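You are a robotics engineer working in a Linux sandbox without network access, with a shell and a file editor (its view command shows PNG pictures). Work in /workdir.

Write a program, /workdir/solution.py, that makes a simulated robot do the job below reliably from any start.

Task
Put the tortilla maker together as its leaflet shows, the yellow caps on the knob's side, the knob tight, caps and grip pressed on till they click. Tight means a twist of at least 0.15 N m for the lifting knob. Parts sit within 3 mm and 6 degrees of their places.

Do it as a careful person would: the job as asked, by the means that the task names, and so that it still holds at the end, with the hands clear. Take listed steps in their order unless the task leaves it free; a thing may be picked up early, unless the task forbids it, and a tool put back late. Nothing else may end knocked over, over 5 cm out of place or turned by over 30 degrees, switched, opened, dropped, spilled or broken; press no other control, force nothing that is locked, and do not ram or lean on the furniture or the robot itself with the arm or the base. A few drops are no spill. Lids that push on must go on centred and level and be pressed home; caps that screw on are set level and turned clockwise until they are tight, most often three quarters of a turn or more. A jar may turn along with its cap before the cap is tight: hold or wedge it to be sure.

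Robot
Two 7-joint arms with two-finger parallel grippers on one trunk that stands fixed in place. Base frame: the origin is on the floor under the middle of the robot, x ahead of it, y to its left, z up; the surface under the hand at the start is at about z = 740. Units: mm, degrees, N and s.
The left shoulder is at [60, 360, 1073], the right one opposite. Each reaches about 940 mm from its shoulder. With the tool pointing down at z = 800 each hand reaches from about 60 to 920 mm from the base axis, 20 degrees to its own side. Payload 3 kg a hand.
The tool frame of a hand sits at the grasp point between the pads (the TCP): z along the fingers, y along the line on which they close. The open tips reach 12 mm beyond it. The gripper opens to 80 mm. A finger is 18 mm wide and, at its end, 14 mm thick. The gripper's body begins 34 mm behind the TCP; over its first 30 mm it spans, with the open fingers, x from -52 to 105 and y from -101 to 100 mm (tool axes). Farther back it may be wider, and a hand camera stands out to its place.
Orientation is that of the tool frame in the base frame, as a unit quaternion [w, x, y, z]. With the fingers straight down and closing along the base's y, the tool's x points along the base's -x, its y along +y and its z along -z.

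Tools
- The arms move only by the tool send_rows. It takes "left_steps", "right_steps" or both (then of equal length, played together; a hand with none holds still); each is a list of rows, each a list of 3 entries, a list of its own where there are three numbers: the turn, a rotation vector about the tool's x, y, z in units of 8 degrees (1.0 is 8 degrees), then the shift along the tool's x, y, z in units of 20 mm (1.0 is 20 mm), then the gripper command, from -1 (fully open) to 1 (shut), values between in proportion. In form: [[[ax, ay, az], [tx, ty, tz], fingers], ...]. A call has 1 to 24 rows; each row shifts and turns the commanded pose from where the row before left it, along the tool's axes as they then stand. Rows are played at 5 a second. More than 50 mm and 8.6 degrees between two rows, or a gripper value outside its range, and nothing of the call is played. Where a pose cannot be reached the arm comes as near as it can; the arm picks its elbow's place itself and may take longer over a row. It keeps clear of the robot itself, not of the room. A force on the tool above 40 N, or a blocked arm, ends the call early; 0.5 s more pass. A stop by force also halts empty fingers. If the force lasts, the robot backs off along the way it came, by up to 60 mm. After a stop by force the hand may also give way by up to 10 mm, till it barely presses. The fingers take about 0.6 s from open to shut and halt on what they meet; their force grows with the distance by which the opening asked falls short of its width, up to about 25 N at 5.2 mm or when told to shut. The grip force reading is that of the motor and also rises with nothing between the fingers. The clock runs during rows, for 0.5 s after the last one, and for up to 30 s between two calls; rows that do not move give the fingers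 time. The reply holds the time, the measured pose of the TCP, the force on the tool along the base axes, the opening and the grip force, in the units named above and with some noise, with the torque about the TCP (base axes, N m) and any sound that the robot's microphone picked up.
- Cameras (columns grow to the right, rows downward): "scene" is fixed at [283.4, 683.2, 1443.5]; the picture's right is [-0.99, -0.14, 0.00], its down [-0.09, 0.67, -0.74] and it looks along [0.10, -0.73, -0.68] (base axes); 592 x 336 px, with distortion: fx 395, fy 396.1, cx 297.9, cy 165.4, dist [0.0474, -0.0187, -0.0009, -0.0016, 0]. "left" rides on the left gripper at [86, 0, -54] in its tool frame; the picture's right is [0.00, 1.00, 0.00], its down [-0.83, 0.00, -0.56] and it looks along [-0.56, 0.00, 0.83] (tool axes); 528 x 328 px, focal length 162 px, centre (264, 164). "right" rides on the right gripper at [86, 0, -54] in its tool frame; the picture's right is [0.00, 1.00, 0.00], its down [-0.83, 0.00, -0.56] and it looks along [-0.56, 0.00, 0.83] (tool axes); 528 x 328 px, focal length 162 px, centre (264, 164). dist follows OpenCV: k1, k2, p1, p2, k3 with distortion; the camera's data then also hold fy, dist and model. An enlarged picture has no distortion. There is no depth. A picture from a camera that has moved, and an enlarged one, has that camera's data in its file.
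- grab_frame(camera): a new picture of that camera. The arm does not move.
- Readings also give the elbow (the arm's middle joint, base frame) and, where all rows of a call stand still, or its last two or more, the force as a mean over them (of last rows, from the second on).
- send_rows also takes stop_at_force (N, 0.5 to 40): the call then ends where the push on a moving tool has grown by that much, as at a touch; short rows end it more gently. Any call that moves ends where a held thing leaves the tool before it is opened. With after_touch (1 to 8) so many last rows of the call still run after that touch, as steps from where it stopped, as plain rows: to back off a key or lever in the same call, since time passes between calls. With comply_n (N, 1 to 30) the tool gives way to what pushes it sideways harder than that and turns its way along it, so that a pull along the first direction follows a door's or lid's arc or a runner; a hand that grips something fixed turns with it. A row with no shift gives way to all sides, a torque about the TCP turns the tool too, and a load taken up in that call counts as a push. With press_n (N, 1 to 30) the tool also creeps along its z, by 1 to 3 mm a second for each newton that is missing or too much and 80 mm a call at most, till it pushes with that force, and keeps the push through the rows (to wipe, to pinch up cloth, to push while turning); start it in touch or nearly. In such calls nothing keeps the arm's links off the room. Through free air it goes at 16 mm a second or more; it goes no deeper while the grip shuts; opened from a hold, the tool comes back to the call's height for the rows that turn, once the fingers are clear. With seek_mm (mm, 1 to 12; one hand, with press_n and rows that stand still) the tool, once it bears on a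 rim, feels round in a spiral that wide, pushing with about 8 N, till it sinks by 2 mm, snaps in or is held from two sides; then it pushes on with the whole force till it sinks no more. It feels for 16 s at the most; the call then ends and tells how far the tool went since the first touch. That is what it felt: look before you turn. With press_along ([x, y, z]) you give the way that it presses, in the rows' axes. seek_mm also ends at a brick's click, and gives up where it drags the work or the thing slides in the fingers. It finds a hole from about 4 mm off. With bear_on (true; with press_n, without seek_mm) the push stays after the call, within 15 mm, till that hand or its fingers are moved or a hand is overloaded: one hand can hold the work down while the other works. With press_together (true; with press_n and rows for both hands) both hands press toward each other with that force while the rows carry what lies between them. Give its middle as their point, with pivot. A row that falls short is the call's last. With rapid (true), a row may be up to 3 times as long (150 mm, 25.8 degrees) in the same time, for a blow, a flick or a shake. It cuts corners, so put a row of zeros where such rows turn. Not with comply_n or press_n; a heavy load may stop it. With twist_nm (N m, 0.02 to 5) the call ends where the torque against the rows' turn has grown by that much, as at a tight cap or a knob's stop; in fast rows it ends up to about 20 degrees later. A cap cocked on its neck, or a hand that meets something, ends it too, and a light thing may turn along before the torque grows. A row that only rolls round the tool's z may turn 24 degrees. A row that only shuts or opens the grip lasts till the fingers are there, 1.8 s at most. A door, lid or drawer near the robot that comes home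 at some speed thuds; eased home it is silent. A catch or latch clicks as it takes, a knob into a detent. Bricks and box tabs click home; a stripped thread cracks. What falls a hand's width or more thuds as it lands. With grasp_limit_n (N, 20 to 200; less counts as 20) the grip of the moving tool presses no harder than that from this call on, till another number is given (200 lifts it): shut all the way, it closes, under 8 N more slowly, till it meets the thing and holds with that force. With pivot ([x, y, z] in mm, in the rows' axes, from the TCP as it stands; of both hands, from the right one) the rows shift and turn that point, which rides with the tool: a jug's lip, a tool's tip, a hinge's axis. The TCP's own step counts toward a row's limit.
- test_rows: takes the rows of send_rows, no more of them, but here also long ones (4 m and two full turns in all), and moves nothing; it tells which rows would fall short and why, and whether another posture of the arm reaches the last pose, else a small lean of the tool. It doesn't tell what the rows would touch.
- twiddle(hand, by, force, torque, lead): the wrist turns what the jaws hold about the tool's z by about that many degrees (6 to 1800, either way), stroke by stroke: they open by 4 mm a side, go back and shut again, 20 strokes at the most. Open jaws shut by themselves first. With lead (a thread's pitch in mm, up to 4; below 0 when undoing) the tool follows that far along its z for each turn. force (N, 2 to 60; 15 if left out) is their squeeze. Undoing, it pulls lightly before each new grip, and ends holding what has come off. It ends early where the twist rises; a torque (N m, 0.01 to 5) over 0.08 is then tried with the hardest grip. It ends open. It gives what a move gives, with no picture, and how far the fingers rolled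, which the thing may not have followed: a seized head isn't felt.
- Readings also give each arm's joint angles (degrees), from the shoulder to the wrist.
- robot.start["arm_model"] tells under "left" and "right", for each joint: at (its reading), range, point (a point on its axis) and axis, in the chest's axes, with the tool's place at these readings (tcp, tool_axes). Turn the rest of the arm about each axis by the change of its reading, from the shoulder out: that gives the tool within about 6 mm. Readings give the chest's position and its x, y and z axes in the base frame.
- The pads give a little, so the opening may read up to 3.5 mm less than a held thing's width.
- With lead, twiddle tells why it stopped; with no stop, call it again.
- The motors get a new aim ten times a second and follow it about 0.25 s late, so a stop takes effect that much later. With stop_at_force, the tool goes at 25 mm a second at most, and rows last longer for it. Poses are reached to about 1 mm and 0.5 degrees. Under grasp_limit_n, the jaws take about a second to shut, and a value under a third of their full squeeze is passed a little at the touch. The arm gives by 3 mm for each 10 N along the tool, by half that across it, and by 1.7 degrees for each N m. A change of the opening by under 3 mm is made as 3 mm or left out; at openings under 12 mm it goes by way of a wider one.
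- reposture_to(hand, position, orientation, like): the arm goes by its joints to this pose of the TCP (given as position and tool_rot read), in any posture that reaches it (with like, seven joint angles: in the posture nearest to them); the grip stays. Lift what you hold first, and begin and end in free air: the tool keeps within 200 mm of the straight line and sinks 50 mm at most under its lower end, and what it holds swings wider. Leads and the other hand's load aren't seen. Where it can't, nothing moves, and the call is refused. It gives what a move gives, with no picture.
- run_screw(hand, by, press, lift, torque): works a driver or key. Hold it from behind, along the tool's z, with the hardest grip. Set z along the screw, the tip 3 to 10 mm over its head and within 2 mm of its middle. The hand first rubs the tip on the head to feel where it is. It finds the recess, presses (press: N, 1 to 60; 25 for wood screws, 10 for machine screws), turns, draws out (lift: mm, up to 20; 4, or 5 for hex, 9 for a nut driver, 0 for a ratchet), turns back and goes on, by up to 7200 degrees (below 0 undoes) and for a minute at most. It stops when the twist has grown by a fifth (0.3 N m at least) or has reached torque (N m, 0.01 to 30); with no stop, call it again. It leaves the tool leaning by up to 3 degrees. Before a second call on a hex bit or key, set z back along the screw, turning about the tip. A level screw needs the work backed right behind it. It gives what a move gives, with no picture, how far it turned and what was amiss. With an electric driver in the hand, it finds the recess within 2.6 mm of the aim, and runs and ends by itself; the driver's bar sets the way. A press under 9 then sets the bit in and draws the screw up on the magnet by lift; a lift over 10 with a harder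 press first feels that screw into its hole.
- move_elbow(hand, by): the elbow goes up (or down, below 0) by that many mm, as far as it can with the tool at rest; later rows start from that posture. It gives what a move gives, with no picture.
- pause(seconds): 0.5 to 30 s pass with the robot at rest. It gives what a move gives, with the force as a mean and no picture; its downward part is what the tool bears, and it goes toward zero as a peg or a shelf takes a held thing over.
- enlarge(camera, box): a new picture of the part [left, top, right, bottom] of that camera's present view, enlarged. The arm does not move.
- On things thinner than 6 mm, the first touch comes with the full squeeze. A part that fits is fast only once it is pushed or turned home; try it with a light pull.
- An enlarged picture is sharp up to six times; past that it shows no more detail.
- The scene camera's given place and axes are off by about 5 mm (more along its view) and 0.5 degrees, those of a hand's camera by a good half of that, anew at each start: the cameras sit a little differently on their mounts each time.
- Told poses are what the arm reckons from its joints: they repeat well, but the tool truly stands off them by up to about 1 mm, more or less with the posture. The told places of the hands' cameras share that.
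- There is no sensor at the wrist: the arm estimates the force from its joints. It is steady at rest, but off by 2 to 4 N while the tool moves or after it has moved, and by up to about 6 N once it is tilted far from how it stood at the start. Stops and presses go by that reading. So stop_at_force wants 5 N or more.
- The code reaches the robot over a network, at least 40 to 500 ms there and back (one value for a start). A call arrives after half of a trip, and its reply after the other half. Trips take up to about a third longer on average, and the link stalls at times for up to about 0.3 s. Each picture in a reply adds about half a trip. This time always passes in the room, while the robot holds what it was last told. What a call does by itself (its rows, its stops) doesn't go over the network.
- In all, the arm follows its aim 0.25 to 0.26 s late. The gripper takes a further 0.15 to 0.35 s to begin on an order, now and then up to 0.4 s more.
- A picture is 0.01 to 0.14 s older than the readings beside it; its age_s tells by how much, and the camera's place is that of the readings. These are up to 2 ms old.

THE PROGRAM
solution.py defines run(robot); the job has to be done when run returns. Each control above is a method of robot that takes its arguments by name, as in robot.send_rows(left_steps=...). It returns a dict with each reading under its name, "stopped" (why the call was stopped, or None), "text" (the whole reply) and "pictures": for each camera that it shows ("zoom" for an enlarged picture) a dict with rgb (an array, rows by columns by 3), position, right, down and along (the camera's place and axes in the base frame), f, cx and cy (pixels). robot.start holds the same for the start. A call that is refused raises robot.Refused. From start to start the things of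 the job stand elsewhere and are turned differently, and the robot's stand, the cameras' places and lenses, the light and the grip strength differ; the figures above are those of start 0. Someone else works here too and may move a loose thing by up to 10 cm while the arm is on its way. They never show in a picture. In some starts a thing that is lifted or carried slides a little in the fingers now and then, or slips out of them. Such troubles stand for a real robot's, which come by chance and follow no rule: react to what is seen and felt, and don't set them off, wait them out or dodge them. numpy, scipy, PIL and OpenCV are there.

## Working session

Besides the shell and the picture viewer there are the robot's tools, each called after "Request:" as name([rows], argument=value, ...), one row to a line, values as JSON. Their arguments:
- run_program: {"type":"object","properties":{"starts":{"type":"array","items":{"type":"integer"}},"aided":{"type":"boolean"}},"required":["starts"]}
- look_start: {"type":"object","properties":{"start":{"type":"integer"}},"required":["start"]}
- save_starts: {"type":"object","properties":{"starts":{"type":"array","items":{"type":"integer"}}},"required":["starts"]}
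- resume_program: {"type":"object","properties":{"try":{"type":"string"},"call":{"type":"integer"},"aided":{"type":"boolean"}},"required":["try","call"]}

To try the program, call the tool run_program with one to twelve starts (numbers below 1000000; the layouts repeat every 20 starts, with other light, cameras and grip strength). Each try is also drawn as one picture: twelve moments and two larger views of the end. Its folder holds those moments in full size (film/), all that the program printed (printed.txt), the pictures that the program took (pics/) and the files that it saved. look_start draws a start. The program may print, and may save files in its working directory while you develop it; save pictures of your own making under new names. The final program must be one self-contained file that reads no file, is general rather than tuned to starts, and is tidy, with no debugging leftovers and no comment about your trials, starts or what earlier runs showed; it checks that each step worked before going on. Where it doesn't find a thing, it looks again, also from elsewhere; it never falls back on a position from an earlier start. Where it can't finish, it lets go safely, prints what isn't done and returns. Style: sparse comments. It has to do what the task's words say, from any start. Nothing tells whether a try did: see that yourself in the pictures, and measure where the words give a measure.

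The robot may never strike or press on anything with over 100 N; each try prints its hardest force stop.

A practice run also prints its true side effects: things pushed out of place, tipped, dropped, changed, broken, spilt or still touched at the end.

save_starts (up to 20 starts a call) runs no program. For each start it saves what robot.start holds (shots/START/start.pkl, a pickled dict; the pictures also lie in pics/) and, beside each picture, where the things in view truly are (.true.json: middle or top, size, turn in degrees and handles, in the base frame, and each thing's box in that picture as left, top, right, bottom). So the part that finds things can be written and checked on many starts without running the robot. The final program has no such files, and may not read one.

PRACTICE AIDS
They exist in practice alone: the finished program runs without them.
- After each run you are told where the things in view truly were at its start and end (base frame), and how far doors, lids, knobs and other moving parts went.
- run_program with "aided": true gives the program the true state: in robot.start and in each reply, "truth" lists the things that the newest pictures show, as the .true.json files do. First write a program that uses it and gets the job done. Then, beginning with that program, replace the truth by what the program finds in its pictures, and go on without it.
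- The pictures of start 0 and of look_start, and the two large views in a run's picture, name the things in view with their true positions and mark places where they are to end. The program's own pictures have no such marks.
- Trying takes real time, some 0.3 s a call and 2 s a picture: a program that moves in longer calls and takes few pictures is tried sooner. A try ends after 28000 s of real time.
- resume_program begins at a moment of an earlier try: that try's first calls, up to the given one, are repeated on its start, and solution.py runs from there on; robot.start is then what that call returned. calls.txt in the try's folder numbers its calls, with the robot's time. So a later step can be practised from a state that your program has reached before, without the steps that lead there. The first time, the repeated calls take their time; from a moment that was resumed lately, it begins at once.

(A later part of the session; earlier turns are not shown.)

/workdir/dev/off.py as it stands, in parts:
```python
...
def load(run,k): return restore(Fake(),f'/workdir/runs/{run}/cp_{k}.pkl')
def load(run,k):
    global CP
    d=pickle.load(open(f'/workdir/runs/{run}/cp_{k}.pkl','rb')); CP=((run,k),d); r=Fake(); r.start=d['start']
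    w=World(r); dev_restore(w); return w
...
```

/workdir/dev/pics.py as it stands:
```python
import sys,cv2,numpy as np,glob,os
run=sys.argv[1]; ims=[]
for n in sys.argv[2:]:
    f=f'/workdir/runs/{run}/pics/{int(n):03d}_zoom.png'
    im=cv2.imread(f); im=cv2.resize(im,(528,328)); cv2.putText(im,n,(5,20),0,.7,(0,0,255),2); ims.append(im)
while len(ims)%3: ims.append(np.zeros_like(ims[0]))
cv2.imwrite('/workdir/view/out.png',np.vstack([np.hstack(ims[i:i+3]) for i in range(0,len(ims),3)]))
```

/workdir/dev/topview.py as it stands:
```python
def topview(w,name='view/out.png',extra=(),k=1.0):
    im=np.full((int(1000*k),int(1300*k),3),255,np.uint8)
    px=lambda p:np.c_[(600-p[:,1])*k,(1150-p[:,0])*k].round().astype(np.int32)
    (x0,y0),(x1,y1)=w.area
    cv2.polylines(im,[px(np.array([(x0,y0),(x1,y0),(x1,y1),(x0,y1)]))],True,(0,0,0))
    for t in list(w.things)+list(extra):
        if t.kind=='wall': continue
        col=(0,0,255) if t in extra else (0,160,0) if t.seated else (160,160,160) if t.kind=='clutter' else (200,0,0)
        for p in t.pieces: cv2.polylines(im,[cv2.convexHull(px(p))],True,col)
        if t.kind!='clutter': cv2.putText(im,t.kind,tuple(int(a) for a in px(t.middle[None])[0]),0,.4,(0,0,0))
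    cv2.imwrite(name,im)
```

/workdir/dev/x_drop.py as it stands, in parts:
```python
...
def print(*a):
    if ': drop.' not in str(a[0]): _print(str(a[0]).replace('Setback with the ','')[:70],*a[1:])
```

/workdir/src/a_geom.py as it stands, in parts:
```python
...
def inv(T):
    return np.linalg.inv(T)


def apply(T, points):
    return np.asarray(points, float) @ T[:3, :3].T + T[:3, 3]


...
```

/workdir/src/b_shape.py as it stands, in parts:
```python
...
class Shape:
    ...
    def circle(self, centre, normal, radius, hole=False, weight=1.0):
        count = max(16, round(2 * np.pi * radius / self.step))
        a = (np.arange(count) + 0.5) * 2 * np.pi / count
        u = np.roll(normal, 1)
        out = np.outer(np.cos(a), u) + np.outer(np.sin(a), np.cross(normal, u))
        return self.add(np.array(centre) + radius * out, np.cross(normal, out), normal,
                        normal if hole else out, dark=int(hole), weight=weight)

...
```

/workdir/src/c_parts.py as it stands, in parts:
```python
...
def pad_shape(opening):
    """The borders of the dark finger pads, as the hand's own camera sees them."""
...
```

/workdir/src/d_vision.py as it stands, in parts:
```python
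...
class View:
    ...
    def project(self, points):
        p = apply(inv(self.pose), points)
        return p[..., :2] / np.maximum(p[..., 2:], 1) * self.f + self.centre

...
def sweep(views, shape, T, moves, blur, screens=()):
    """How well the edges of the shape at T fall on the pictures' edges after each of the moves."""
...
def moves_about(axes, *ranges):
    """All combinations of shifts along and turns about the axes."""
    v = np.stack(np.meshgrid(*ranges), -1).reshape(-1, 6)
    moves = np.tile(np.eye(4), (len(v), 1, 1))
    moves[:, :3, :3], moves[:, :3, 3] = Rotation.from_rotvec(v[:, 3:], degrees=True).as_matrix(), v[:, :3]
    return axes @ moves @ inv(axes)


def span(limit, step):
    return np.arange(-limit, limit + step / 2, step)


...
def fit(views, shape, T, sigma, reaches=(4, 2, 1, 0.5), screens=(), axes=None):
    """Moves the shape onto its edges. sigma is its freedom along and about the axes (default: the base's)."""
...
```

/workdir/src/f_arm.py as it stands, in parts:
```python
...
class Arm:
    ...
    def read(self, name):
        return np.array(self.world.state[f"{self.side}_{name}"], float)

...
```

```bash
cd /workdir && cat src/d_vision.py src/b_shape.py
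```

```text
# ---------------------------------------------------------------- pictures and edge fits

def told_pose(picture):
    return frame(picture["position"], [picture["right"], picture["down"], picture["along"]])


def contrast(slope, dark_side):
    light = slope.mean(-1)
    strength = np.sqrt(light ** 2 + 2 * ((slope - light[..., None]) ** 2).sum(-1))
    return np.where(dark_side * light < 0, 0.25 * strength, strength)


class View:
    def __init__(self, picture, pose, hand=None):
        self.pose = pose
        self.hand = hand
        self.screens = hand.solids[:7] if hand else []
        self.tint = None  # the table's colour to this camera
        self.f = picture["f"]
        self.centre = np.array([picture["cx"], picture["cy"]]) - 0.5
        self.rgb = np.asarray(picture["rgb"])
        self.smooth = cv2.GaussianBlur(self.rgb.astype(np.float32), (0, 0), 0.7)

    def project(self, points):
        p = apply(inv(self.pose), points)
        return p[..., :2] / np.maximum(p[..., 2:], 1) * self.f + self.centre

    def inside(self, uv, margin=2):
        return ((uv >= margin) & (uv <= np.array(self.rgb.shape[1::-1]) - 1 - margin)).all(-1)

    def cover(self, pieces, margin):
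        """The pixels on which these convex sets of points fall."""
        mask = np.zeros(self.rgb.shape[:2], np.uint8)
        for points in pieces:
            points = points[apply(inv(self.pose), points)[:, 2] > 8]
            if len(points):
                cv2.fillConvexPoly(mask, cv2.convexHull(self.project(points).round().astype(np.int32)), 1)
        return cv2.dilate(mask, None, iterations=margin) > 0

    def chroma(self):
        return -np.diff(np.log(self.smooth + 3), axis=2)

    def mask(self, colour):
        warmth, yellowness = np.moveaxis(self.chroma - self.tint, 2, 0)
        redness, light = warmth - 0.52 * yellowness, self.smooth[..., 1]
        grey = (warmth + yellowness < -0.22) & (np.abs(redness) < 0.12)
        if colour == "shade":
            reach = int(self.f / 30) * 2 + 1
            surroundings = cv2.morphologyEx(light, cv2.MORPH_CLOSE, np.ones((reach, reach)))
            return (light < 0.75 * surroundings) & ~grey & (np.abs(redness + 0.03) < 0.1)
        table = (np.abs(redness) < 0.07) & (np.abs(warmth + yellowness) < 0.17)
        return {"table": table, "other": ~table | (light < 60),
                "walnut": (redness > 0.07) & (redness < 0.3), "red": redness > 0.35, "yellow": redness < -0.13,
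                "white": grey & (light > 85), "steel": grey | (light < 60) & (warmth < 0.08),
                "vivid": np.abs(redness) > 0.09}[colour]

    def outline(self, shape, T, screens=()):
        """Rows and body-frame points of the shape's edges that show in this picture."""
        eye = self.pose[:3, 3]
        rows, points = shape.seen_from(apply(inv(T), eye))
        world = apply(T, points)
        keep = self.inside(self.project(world), 4)
        keep[keep] = ~hidden(world[keep], eye, self.screens + list(screens))
        return rows[keep], points[keep]

    def trace(self, shape, T, reach, screens=()):
        """Finds, across each visible edge and up to reach mm from it, the nearest strong step."""
        rows, points = self.outline(shape, T, screens)
        if not len(rows):
            return None
        edges = shape.edges[rows]
        world = apply(T, points)
        uv = self.project(world)
        run = self.project(apply(T, points + 0.1 * edges[:, 3:6])) - uv
        normal = unit(run)[:, ::-1] * (-1, 1)
        size = apply(inv(self.pose), world)[:, 2] / self.f
        width = np.maximum(reach / size, 1.5)
        pitch = max(0.5, np.median(width) / 24)
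        steps = np.arange(-int(width.max() / pitch) - 4, int(width.max() / pitch) + 5) * pitch
        spread = np.linspace(-10, 10, 5) * np.clip(size, 0.6, 2)[:, None]
        grid = uv[:, None, None] + spread[:, :, None, None] * run[:, None, None] + steps[:, None] * normal[:, None, None]
        strips = cv2.remap(self.smooth, grid.reshape(len(rows), -1, 2).astype(np.float32), None, cv2.INTER_LINEAR,
                           borderMode=cv2.BORDER_REPLICATE).reshape(len(rows), 5, -1, 3).mean(1)
        strips /= strips.mean(1, keepdims=True) + 25
        k = max(1, round(1 / pitch))
        slope, steps = strips[:, 2 * k:] - strips[:, :-2 * k], steps[k:-k]
        strength = contrast(slope, edges[:, 13:14])
        left, mid, right = strength[:, :-2], strength[:, 1:-1], strength[:, 2:]
        worth = np.sqrt(mid) * (mid >= left) * (mid > right) * np.exp(-(steps[1:-1] / width[:, None]) ** 2)
        pick = np.arange(len(rows)), worth.argmax(1)
        left, mid, right = left[pick], mid[pick], right[pick]
        offset = steps[1:-1][pick[1]] + pitch * np.clip((right - left) / (4 * mid - 2 * left - 2 * right + 1e-9), -1, 1)
        sure = np.clip((mid - 0.025) / 0.075, 0, 1) * (worth.max(1) > 0.03)
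        return {"view": self, "rows": rows, "points": points, "normal": normal, "size": size, "sure": sure,
                "weight": edges[:, 14], "found": uv + offset[:, None] * normal, "offset": offset, "width": width}


def sweep(views, shape, T, moves, blur, screens=()):
    """How well the edges of the shape at T fall on the pictures' edges after each of the moves."""
    total, count = np.zeros(len(moves)), 1e-9
    for view in views:
        rows, points = view.outline(shape, T, screens)
        if len(rows) < 6:
            continue
        thin = slice(None, None, len(rows) // 150 + 1)
        edges, world = shape.edges[rows][thin], apply(T, points[thin])
        sigma = blur * view.f / np.linalg.norm(world.mean(0) - view.pose[:3, 3])
        image = cv2.GaussianBlur(np.log(view.smooth + 25), (0, 0), max(sigma, 0.5))
        ends = np.stack([world, world + edges[:, 3:6] @ T[:3, :3].T])
        uv, ahead = view.project(np.einsum("mij,knj->kmni", moves[:, :3, :3], ends) + moves[:, None, :3, 3])
        across = unit(ahead - uv)[..., ::-1] * (-1, 1) * max(sigma, 1)
        a, b = (cv2.remap(image, (uv + s * across).astype(np.float32), None, cv2.INTER_LINEAR,
                          borderMode=cv2.BORDER_REPLICATE) for s in (1, -1))
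        strength = contrast(a - b, edges[:, 13]) * view.inside(uv)
        total += strength / (strength + 0.15) @ edges[:, 14]
        count += edges[:, 14].sum()
    return total / count


def moves_about(axes, *ranges):
    """All combinations of shifts along and turns about the axes."""
    v = np.stack(np.meshgrid(*ranges), -1).reshape(-1, 6)
    moves = np.tile(np.eye(4), (len(v), 1, 1))
    moves[:, :3, :3], moves[:, :3, 3] = Rotation.from_rotvec(v[:, 3:], degrees=True).as_matrix(), v[:, :3]
    return axes @ moves @ inv(axes)


def span(limit, step):
    return np.arange(-limit, limit + step / 2, step)


def misses(traces, T):
    """Distances, in pixels, from the shape's edges to the steps that were found."""
    return np.concatenate([np.sum((t["view"].project(apply(T, t["points"])) - t["found"]) * t["normal"], 1)
                           for t in traces])


def gather(traces, key):
    return np.concatenate([t[key] for t in traces])


def robust_step(residual, x, sigma, traces, rounds=4):
    """Gauss-Newton step with outliers faded out and a prior of spread sigma about zero."""
    r0 = residual(x)
    free = np.flatnonzero(sigma)
    J = np.stack([(residual(x + 1e-3 * np.eye(len(x))[k]) - r0) / 1e-3 for k in free], 1)
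    trust = gather(traces, "sure") * gather(traces, "weight")
    width = gather(traces, "width")
    prior = np.diag(1 / sigma[free] ** 2)
    dx = np.zeros(len(free))
    for scale in np.linspace(0.7, 0.3, rounds):
        w = trust / (1 + ((r0 + J @ dx) / (scale * width)) ** 2) ** 2 / np.maximum(1, width / 3) ** 2
        dx = -np.linalg.solve(J.T @ (J * w[:, None]) + prior, J.T @ (w * r0) + prior @ x[free])
    x = x.copy()
    x[free] += dx
    return x


def trace_all(views, shape, T, reach, screens=()):
    return [t for t in (v.trace(shape, T, reach, screens) for v in views) if t]


def support(views, shape, T, screens=(), tolerance=0.6):
    """The share of the shape's visible edges that the pictures bear out."""
    traces = trace_all(views, shape, T, 1.5 * tolerance, screens)
    if not traces or len(gather(traces, "rows")) < 8:
        return 0.0
    close = np.abs(gather(traces, "offset")) < np.maximum(tolerance / gather(traces, "size"), 1.0)
    return float(np.average(close * gather(traces, "sure"), weights=gather(traces, "weight")))


def fit(views, shape, T, sigma, reaches=(4, 2, 1, 0.5), screens=(), axes=None):
    """Moves the shape onto its edges. sigma is its freedom along and about the axes (default: the base's)."""
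    axes = shift(apply(T, shape.skin.mean(0))) if axes is None else axes
    rest = inv(axes) @ T
    x = np.zeros(6)
    for reach in reaches:
        traces = trace_all(views, shape, axes @ motion(x) @ rest, reach, screens)
        if traces:
            x = robust_step(lambda v: misses(traces, axes @ motion(v) @ rest), x, np.array(sigma, float), traces)
    T = axes @ motion(x) @ rest
    return T, support(views, shape, T, screens, max(0.6, 0.6 * reaches[-1]))


# ---------------------------------------------------------------- shapes

class Shape:
    """A rigid body as convex solids plus the edges that a camera can see on it."""

    def __init__(self, step=3.0):
        self.step = step
        self.edges = np.zeros((0, 15))  # point, tangent, two face normals, radius, dark side, weight
        self.solids = []
        self.pieces = []
        self.skin = np.zeros((0, 3))

    def solid(self, planes, points):
        self.solids.append(planes)
        self.pieces.append(points)
        self.skin = np.vstack(self.pieces)
        self.lo, self.hi = self.skin.min(0), self.skin.max(0)
        self.middle, self.size = (self.lo + self.hi) / 2, np.linalg.norm(self.hi - self.lo)
        self.is_large = self.size > 150
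        return self

    def add(self, points, tangents, n1, n2, radius=0.0, dark=0, weight=1.0):
        cols = [np.broadcast_to(a, points.shape) for a in (points, tangents, n1, n2, (radius, dark, weight))]
        self.edges = np.vstack([self.edges, np.hstack(cols)])
        return self

    def line(self, a, b, n1, n2, radius=0.0, dark=0, weight=1.0):
        a, b = np.array(a, float), np.array(b, float)
        count = max(1, round(np.linalg.norm(b - a) / self.step) - 1)
        points = a + np.outer((np.arange(count) + 1) / (count + 1), b - a)
        return self.add(points, unit(b - a), n1, n2, radius, dark, weight)

    def block(self, lo, hi, spacing=9.0):
        lo, hi = np.minimum(lo, hi), np.maximum(lo, hi)
        axes = [np.linspace(a, b, int(np.ceil((b - a) / spacing)) + 1) for a, b in zip(lo, hi)]
        grid = np.stack(np.meshgrid(*axes), -1).reshape(-1, 3)
        return self.solid(np.c_[np.vstack([np.eye(3), -np.eye(3)]), np.r_[-hi, lo]],
                          grid[((grid == lo) | (grid == hi)).any(1)])

    def cage(self, lo, hi, radius=0.0, skip=()):
        """The edges of a block, but for those of the faces whose normals are in skip."""
        middle, half = np.add(lo, hi) / 2, np.subtract(hi, lo) / 2
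        for k, s, t in itertools.product(range(3), (-1, 1), (-1, 1)):
            along, n1, n2 = np.eye(3)[k], s * np.eye(3)[k - 1], t * np.eye(3)[k - 2]
            if not any(max(n1 @ n, n2 @ n) > 0.5 for n in skip):
                c = middle + (n1 + n2) * (half - radius)
                self.line(c - along * half, c + along * half, n1, n2, radius)
        return self

    def box(self, lo, hi, radius=0.0, skip=()):
        return self.cage(lo, hi, radius, skip).block(lo, hi)

    def sheet(self, lo, hi, sides):
        """A thin block, of whose two close edges on each side only the outer one counts."""
        middle, half = np.add(lo, hi) / 2, np.subtract(hi, lo) / 2
        for side, s in itertools.product(sides, (-1, 1)):
            c, along, facing = middle + (side + s * Z) * half, np.cross(Z, side) * half, 0.12 * Z - s * side
            self.line(c - along, c + along, facing, facing)
        return self.block(lo, hi)

    def recess(self, x0, y0, x1, y1, z, weight=1.0):
        corners = np.array([(x0, y0, z), (x1, y0, z), (x1, y1, z), (x0, y1, z)], float)
        for a, b in zip(corners, np.roll(corners, -1, 0)):
            self.line(a, b, Z, Z, dark=1, weight=weight)
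        return self

    def circle(self, centre, normal, radius, hole=False, weight=1.0):
        count = max(16, round(2 * np.pi * radius / self.step))
        a = (np.arange(count) + 0.5) * 2 * np.pi / count
        u = np.roll(normal, 1)
        out = np.outer(np.cos(a), u) + np.outer(np.sin(a), np.cross(normal, u))
        return self.add(np.array(centre) + radius * out, np.cross(normal, out), normal,
                        normal if hole else out, dark=int(hole), weight=weight)

    def rod(self, foot, axis, length, radius, rims=(True, True)):
        foot = np.array(foot, float)
        ends = (foot, foot + axis * length)
        self.line(*ends, 0 * X, 0 * X, radius).line(*ends[::-1], 0 * X, 0 * X, radius)
        for end, sign, shown in zip(ends, (-1, 1), rims):
            if shown:
                self.circle(end, sign * axis, radius)
        a = np.arange(12) * np.pi / 6
        u = np.roll(axis, 1)
        out = np.outer(np.cos(a), u) + np.outer(np.sin(a), np.cross(axis, u))
        planes = np.c_[np.vstack([out, axis, -axis]), np.r_[-out @ foot - 0.97 * radius, -axis @ ends[1], axis @ foot]]
        rings = [foot + axis * s + radius * out for s in np.linspace(0, length, int(length / 9) + 2)]
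        return self.solid(planes, np.vstack(rings))

    def join(self, other, T, solid=True):
        vectors = [other.edges[:, k:k + 3] @ T[:3, :3].T for k in (3, 6, 9)]
        self.edges = np.vstack([self.edges, np.hstack([apply(T, other.edges[:, :3]), *vectors, other.edges[:, 12:]])])
        for planes, points in zip(other.placed(T), other.pieces) if solid else ():
            self.solid(planes, apply(T, points))
        return self

    def placed(self, T):
        back = inv(T)
        return [planes @ back for planes in self.solids]

    def seen_from(self, eye):
        """Rows of the edges that face the eye, and their points on the outline."""
        point, tangent, n1, n2 = (self.edges[:, k:k + 3] for k in (0, 3, 6, 9))
        view = unit(eye - point)
        f1, f2 = np.sum(n1 * view, 1), np.sum(n2 * view, 1)
        curved = ~n1.any(1)
        across = unit(np.cross(tangent, view))
        across *= np.where(curved | (np.sum(across * (n1 + n2), 1) > 0), 1, -1)[:, None]
        out = np.where((np.minimum(f1, f2) > 0.02)[:, None], unit(n1 + n2), across)
        point = point + out * self.edges[:, 12:13]
        rows = np.flatnonzero((curved | (np.maximum(f1, f2) > 0.12)) & (np.abs(np.sum(tangent * view, 1)) < 0.97))
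        rows = rows[~hidden(point[rows], eye, self.solids, -0.5)]
        return rows, point[rows]


def hidden(points, eye, solids, margin=0.0):
    """Which points have one of the solids between them and the eye."""
    out = np.zeros(len(points), bool)
    for planes in solids:
        a = points @ planes[:, :3].T + planes[:, 3] - margin
        b = planes[:, :3] @ eye + planes[:, 3] - margin
        t = a / np.where(a == b, 1e-9, a - b)
        enter = np.where(a > 0, np.where(b > 0, 2, t), 0).max(1)
        leave = np.where((a <= 0) & (b > 0), t, 1).min(1)
        out |= enter < leave
    return out


def clearances(points, solids):
    out = np.full(len(points), 1e3)
    for planes in solids:
        out = np.minimum(out, (planes[:, :3] @ points.T + planes[:, 3:]).max(0))
    return out
```

```bash
cd /workdir && python3 dev/pics.py 050_start235 2 3 4 7 8 14; grep -n "def pad_shape" -A22 src/c_parts.py; grep -n "def hand_shape" -B2 -A22 src/c_parts.py
```

```text
84:def pad_shape(opening):
85-    """The borders of the dark finger pads, as the hand's own camera sees them."""
86-    shape, g = Shape(0.8), opening / 2
87-    for s in (-1, 1):
88-        for a, b in (((8.79, 9.36, -4), (8.79, 9.36, 9)), ((8.8, 8.1, 10.55), (8.8, 1.8, 10.55)),
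89-                     ((-8.8, 1.5, -4.56), (-8.8, 7.8, -4.56)), ((-7, 7.975, -5), (7, 7.975, -5))):
90-            shape.line((a[0], s * (g + a[1]), a[2]), (b[0], s * (g + b[1]), b[2]), X, X, dark=-s)
91-    return shape
92-
93-
94-SHAPES = {
95-    "base": base_shape(), "liner": liner_shape(), "short post": post_shape(66), "tall post": post_shape(90),
96-    "plate": plate_shape(), "lever": lever_shape(), "holder": holder_shape(), "leaflet": leaflet_shape(),
97-    "pin": Shape(1.5).rod((1, 0, 0), X, 17, 9).rod((18, 0, 0), X, 72.3, 4, (False, True)).rod((90.3, 0, 0), X, 11, 2.8, (False, True)),
98-    "cap": Shape(1.2).rod((0, 0, 0), X, 17.4, 8.95).circle((0, 0, 0), -X, 3.85, hole=True, weight=0.5),
99-    "grip": Shape(2).rod((0, 0, 0), X, 54, 13).circle((0, 0, 0), -X, 8.1, hole=True).circle((60, 0, 0), X, 8.7),
100-    "knob": Shape(1.5).rod((0, 0, 0), Z, 10, 9.9, (True, False)).rod((0, 0, 14), Z, 10, 14).circle((0, 0, 28), Z, 9, weight=0.3),
101-}
102-ON_REST = [("grip", shift(-30, 39, 19))] + [(kind, shift(x, y, 15)) for kind, x in (("pin", -90), ("cap", 43)) for y in (-43, -3)]
103-SHAPES["rest"] = rest_shape()
104-ROUND = {"pin": X, "cap": X, "grip": X, "knob": Z}
105-
106-
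71-
72-@functools.cache
73:def hand_shape(opening):
74-    shape = Shape()
75-    finger = ((9, 0, 14.4, -5, 11.3), (10, 7, 22, -18, -5), (10.5, 12, 27, -34, -18))
76-    for s, (half, inner, outer, z0, z1) in itertools.product((-1, 1), finger):
77-        shape.block((-half, s * (opening / 2 + inner), z0), (half, s * (opening / 2 + outer), z1), 4)
78-    for lo, hi in (((-20, -101, -60), (20, 101, -34)), ((-30, -103, -140), (30, 103, -60)),
79-                   ((-52, -19, -87), (-20, 19, -47)), ((68, -16, -87), (107, 16, -47)), ((30, -8, -100), (68, 8, -66))):
80-        shape.block(lo, hi)
81-    return shape
82-
83-
84-def pad_shape(opening):
85-    """The borders of the dark finger pads, as the hand's own camera sees them."""
86-    shape, g = Shape(0.8), opening / 2
87-    for s in (-1, 1):
88-        for a, b in (((8.79, 9.36, -4), (8.79, 9.36, 9)), ((8.8, 8.1, 10.55), (8.8, 1.8, 10.55)),
89-                     ((-8.8, 1.5, -4.56), (-8.8, 7.8, -4.56)), ((-7, 7.975, -5), (7, 7.975, -5))):
90-            shape.line((a[0], s * (g + a[1]), a[2]), (b[0], s * (g + b[1]), b[2]), X, X, dark=-s)
91-    return shape
92-
93-
94-SHAPES = {
95-    "base": base_shape(), "liner": liner_shape(), "short post": post_shape(66), "tall post": post_shape(90),
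```

View /workdir/view/out.png

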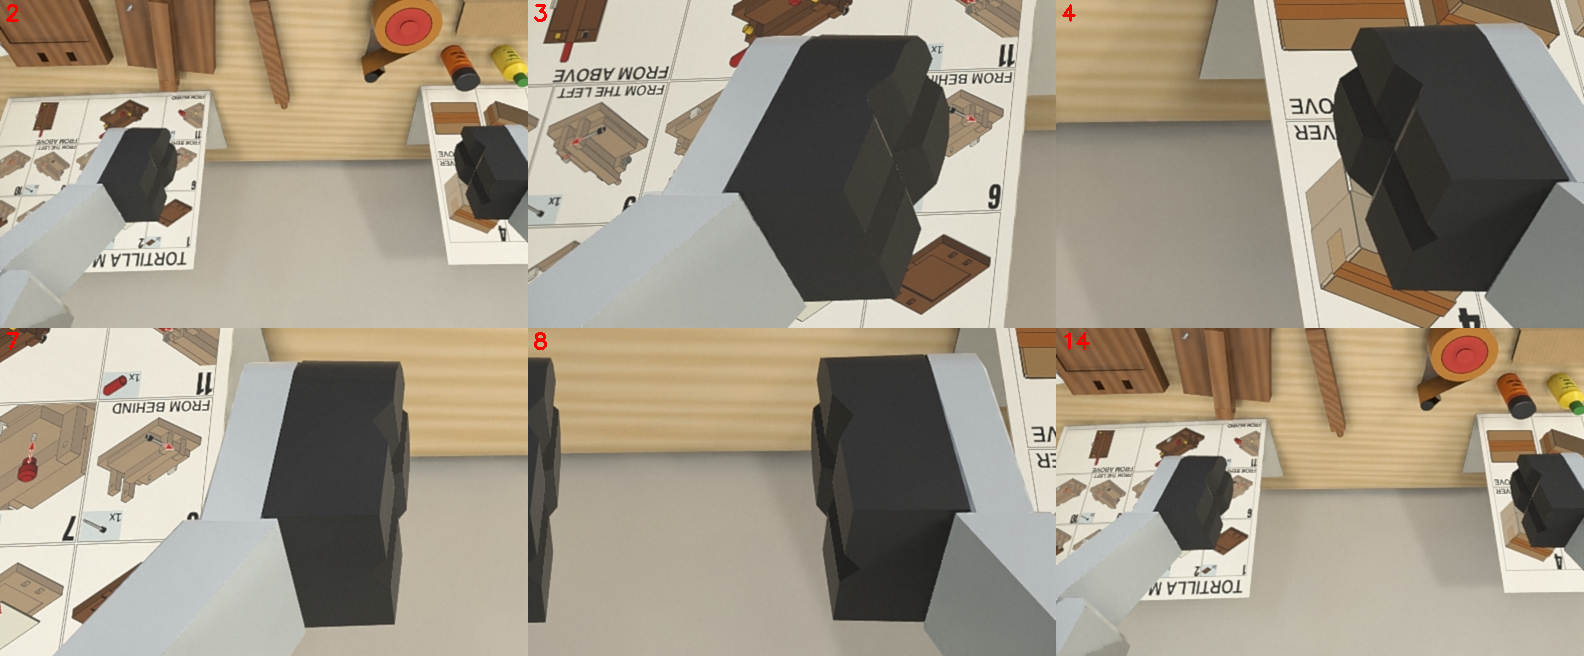

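```bash
cd /workdir && cat dev/off.py; cat runs/050_start235/pics/002_zoom.json; head -5 runs/050_start235/raw.txt | cut -c1-600; cat build.sh; cat dev/x_a.py
```

```text
import glob
for f in sorted(glob.glob('/workdir/src/*.py'))+['/workdir/dev/devtools.py']: exec(compile(open(f).read(),f,'exec'))
class Fake:
    start={}; Refused=Exception; n=0; clock=0; t0=time.time()
SPY=Fake()
def log(*a): print(*a)
def show(*a): pass
def load(run,k): return restore(Fake(),f'/workdir/runs/{run}/cp_{k}.pkl')
def load(run,k):
    global CP
    d=pickle.load(open(f'/workdir/runs/{run}/cp_{k}.pkl','rb')); CP=((run,k),d); r=Fake(); r.start=d['start']
    w=World(r); dev_restore(w); return w
_load=load
def load(run,k):
    w=_load(run,k) if not isinstance(k,str) else None
    if w is None:
        global CP
        d=pickle.load(open(f'/workdir/runs/{run}/cp_{k}.pkl','rb')); CP=((run,0),d); r=Fake(); r.start=d['start']; w=World(r); dev_restore(w)
    d=CP[1]; w.state.update(d.get('state',{}))
    for h,(i,hold,e) in d.get('held',{}).items(): a=w.arms[h]; a.held,a.hold,a.entry=w.things[i],hold,e
    return w
def why(arm,q0,q1):
    w=arm.world; worst={}
    for q in np.linspace(q0,q1,30):
        T=arm.chain.forward(q)[0]
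        for t in w.around():
            for n,c in (('hand',t.clearance(apply(T,hand_shape(round(arm.gap)).skin))),('links',t.clearance(*arm.links(q))),('held',t.clearance(apply(T@arm.hold,arm.held.shape.skin)) if arm.held else 99)):
                if c<14: worst[n,t.kind]=round(min(c,worst.get((n,t.kind),99)))
        c=arm.apart(q,arm.other.read('joint angles'))
        if c<14: worst['arm']=round(min(c,worst.get('arm',99)))
    return worst
exec(open('/workdir/dev/topview.py').read())
def load_views(path):
    d=pickle.load(open(path,'rb')); out=[]
    for p in d['views']:
        v=View(dict(rgb=cv2.imdecode(p['png'],1),f=p['f'],cx=p['c'][0],cy=p['c'][1]),p['pose'],Thing('hand',p['tool'],hand_shape(p['gap']))); v.tint=p['tint']; out.append(v)
    return out,unpack_things(d['things']),d['area']
def sheet(ims,cols=3,name='out'):
    ims=list(ims)
    while len(ims)%cols: ims.append(np.zeros_like(ims[0]))
    cv2.imwrite(f'/workdir/view/{name}.png',np.vstack([np.hstack(ims[i:i+cols]) for i in range(0,len(ims),cols)]))
def reason(arm,T,opening,ignore=()):
    w=arm.world; q,cost=arm.chain.solve(T,passes=1)
    if q is None: return 'ik'
    if arm.apart(q,arm.other.home_joints)<15: return 'apart'
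    pieces=hand_shape(round(opening)).pieces; c,s=arm.links(q)
    for n,p,r in (('fing',apply(T,np.vstack(pieces[:6])),0),('body',apply(T,np.vstack(pieces[6:])),2),('wrist',c[:3],s[:3]+10),('fore',c[3:-1],s[3:-1]+10),('elbow',c[-1:],s[-1:]+10)):
        if (p[:,2]-r).min()-TABLE<.8: return n+'-table'
        for t in w.around(ignore):
            if (d:=t.clearance(p,r))<.8: return f'{n}-{t.kind[:5]}{d:.0f}'
    return f'{arm.effort(T,opening,ignore):.0f}'
def table(w,thing,pose=None,way=3,ignore=(),k=0):
    pose=max(same_poses(thing),key=lambda T:T[2,2]) if pose is None else pose
    point,widths,pitches=GRASPS[thing.kind]; point=point[k]
    for arm in w.arms.values():
        for yaw,width in widths.items():
            o=[]
            for p in pitches:
                T=pose@backed(pinch(point,yaw,p),way)
                if T[2,2]<=-.45 and abs(T[2,1])<=.55: o.append(f'{p:.0f}:'+reason(arm,T,width+8,ignore))
            if o: print(' ',arm.side[0],yaw,' '.join(o))
def shot(run,n,w=None):
    """View of call n of a run (uses the calibrated mounts of w)"""
    import json
    w=w or load(run,1); raw=open(f'/workdir/runs/{run}/raw.txt').read(); i=raw.index(f'#{n} enlarge'); side='left' if "'left'" in raw[i:i+45] else 'right'
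    first=int(re.match(r'#(\d+)',raw).group(1)); off=0
    gap=float(re.findall(side+r'_finger_gap: ([\d.]+)',raw[:i])[-1]); a=w.arms[side]
    f=sorted(glob.glob(f'/workdir/runs/{run}/pics/*_zoom.png'),key=lambda f:int(f.split('/')[-1].split('_')[0]))[len(re.findall(r'^#\d+ enlarge',raw[:i],re.M))][:-4]; p=json.load(open(f+'.json')); p['rgb']=cv2.imread(f+'.png')[:,:,::-1].copy()
    tool=told_pose(p)@inv(a.told_mount); v=View(p,tool@a.mount,Thing('hand',tool,hand_shape(round(gap)))); v.tint=a.tint; return v
def raw_view(run,n,w,side,gap=26):
    import json
    a=w.arms[side]; f=f'/workdir/runs/{run}/pics/{n:03d}_zoom'; p=json.load(open(f+'.json')); p['rgb']=cv2.imread(f+'.png')[:,:,::-1].copy()
    tool=told_pose(p)@inv(a.told_mount); v=View(p,tool@a.mount,Thing('hand',tool,hand_shape(round(gap)))); v.tint=a.tint; return v
def raw_scan(run,first,w):
    ns=sorted(int(f.split('/')[-1].split('_')[0]) for f in glob.glob(f'/workdir/runs/{run}/pics/*_zoom.png')); ns=[n for n in ns if n>=first][:32]
    return [raw_view(run,n,w,'left' if k<16 else 'right') for k,n in enumerate(ns)]
{"position": [362.8, 370.3, 1254.6], "right": [0.0019, 1.0, 0.0025], "down": [0.8267, -0.003, 0.5626], "along": [0.5626, 0.0011, -0.8267], "f": 344.7, "cx": 308.7, "cy": 21.4, "age_s": 0.05}#1 reposture_to {'hand': 'left', 'position': [450.0, 370.0, 1200.0], 'orientation': [6.123233995736766e-17, 0.0, 1.0, 0.0], 'like': [-1.510532492817191, -30.6330377755545, 0.03611366807734839, 129.8231754157688, 0.019604814106088497, 80.81081634314415, -1.5]}
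clock: 2.3
left_position: [450.3, 370.2, 1199.8]
left_tool_rot: [0.002, 0.001, 1.0, 0.001]
left_force: [0.9, -2.2, -1.1]
#!/bin/bash
cd /workdir
if [ "$1" = final ]; then cat src/*.py | grep -v '# DEV$' | sed -e :a -e '/^\n*$/{$d;N;ba' -e '}' > solution.py
else cat src/*.py dev/devtools.py "$@" > solution.py; fi
python3 -m py_compile solution.py && rm -rf __pycache__ && wc -l solution.py
STOP=False
WANT=[]
_run=run
def run(robot):
    try: _run(robot)
    except Halt: pass
    except Exception as e:
        log(traceback.format_exc()); print('CRASH',repr(e)[:100])
TRIES=8
```

```bash
cd /workdir && cat > /tmp/t1.py <<'E'
exec(open('dev/off.py').read())
import json
run='050_start235'
w=load(run,0); a=w.arms['left']
def pic(n):
    f=f'/workdir/runs/{run}/pics/{n:03d}_zoom'; p=json.load(open(f+'.json')); p['rgb']=cv2.imread(f+'.png')[:,:,::-1].copy(); return p
pads=pad_shape(79.9)
view=View(pic(2),a.told_mount)
moves = moves_about(a.told_mount, span(8, 1), span(8, 1), span(15, 1.5), 0, 0, 0)
s=sweep([view],pads,np.eye(4),moves,0.6)
for i in np.argsort(-s)[:15]: print((inv(a.told_mount)@moves[i]@a.told_mount)[:3,3].round(1), round(s[i],3))
i=np.argmax(s)
found,sc=fit([view],pads,moves[i],(3,3,3,0,0,1),(1.5,1,.5),axes=a.told_mount)
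print((inv(a.told_mount)@found@a.told_mount)[:3,3],sc)
im=cv2.resize(view.rgb[:,:,::-1].copy(),None,fx=3,fy=3)
for T,c in ((np.eye(4),(255,0,0)),(found,(0,0,255))):
    for u in view.project(apply(T,pads.edges[:,:3])): cv2.circle(im,tuple(((u+.5)*3).astype(int)),2,c,-1)
cv2.imwrite('view/out.png',im)
E
python3 /tmp/t1.py
```

```text
[-5.   6.   4.5] 0.407
[ 2. -1. -9.] 0.386
[-6.   6.   4.5] 0.386
[-5.   7.   4.5] 0.385
[-5.  5.  3.] 0.383
[-5.  4.  3.] 0.383
[ 3. -1. -9.] 0.379
[-6.  7.  6.] 0.376
[-5.   5.   4.5] 0.375
[-6.  8.  6.] 0.373
[-6.   7.   4.5] 0.373
[-8.   2.   4.5] 0.372
[-3.  4.  0.] 0.371
[-1. -6. 15.] 0.371
[-8.   1.   4.5] 0.367
[-5.63  5.9   4.72] 0.6000234408951972
```

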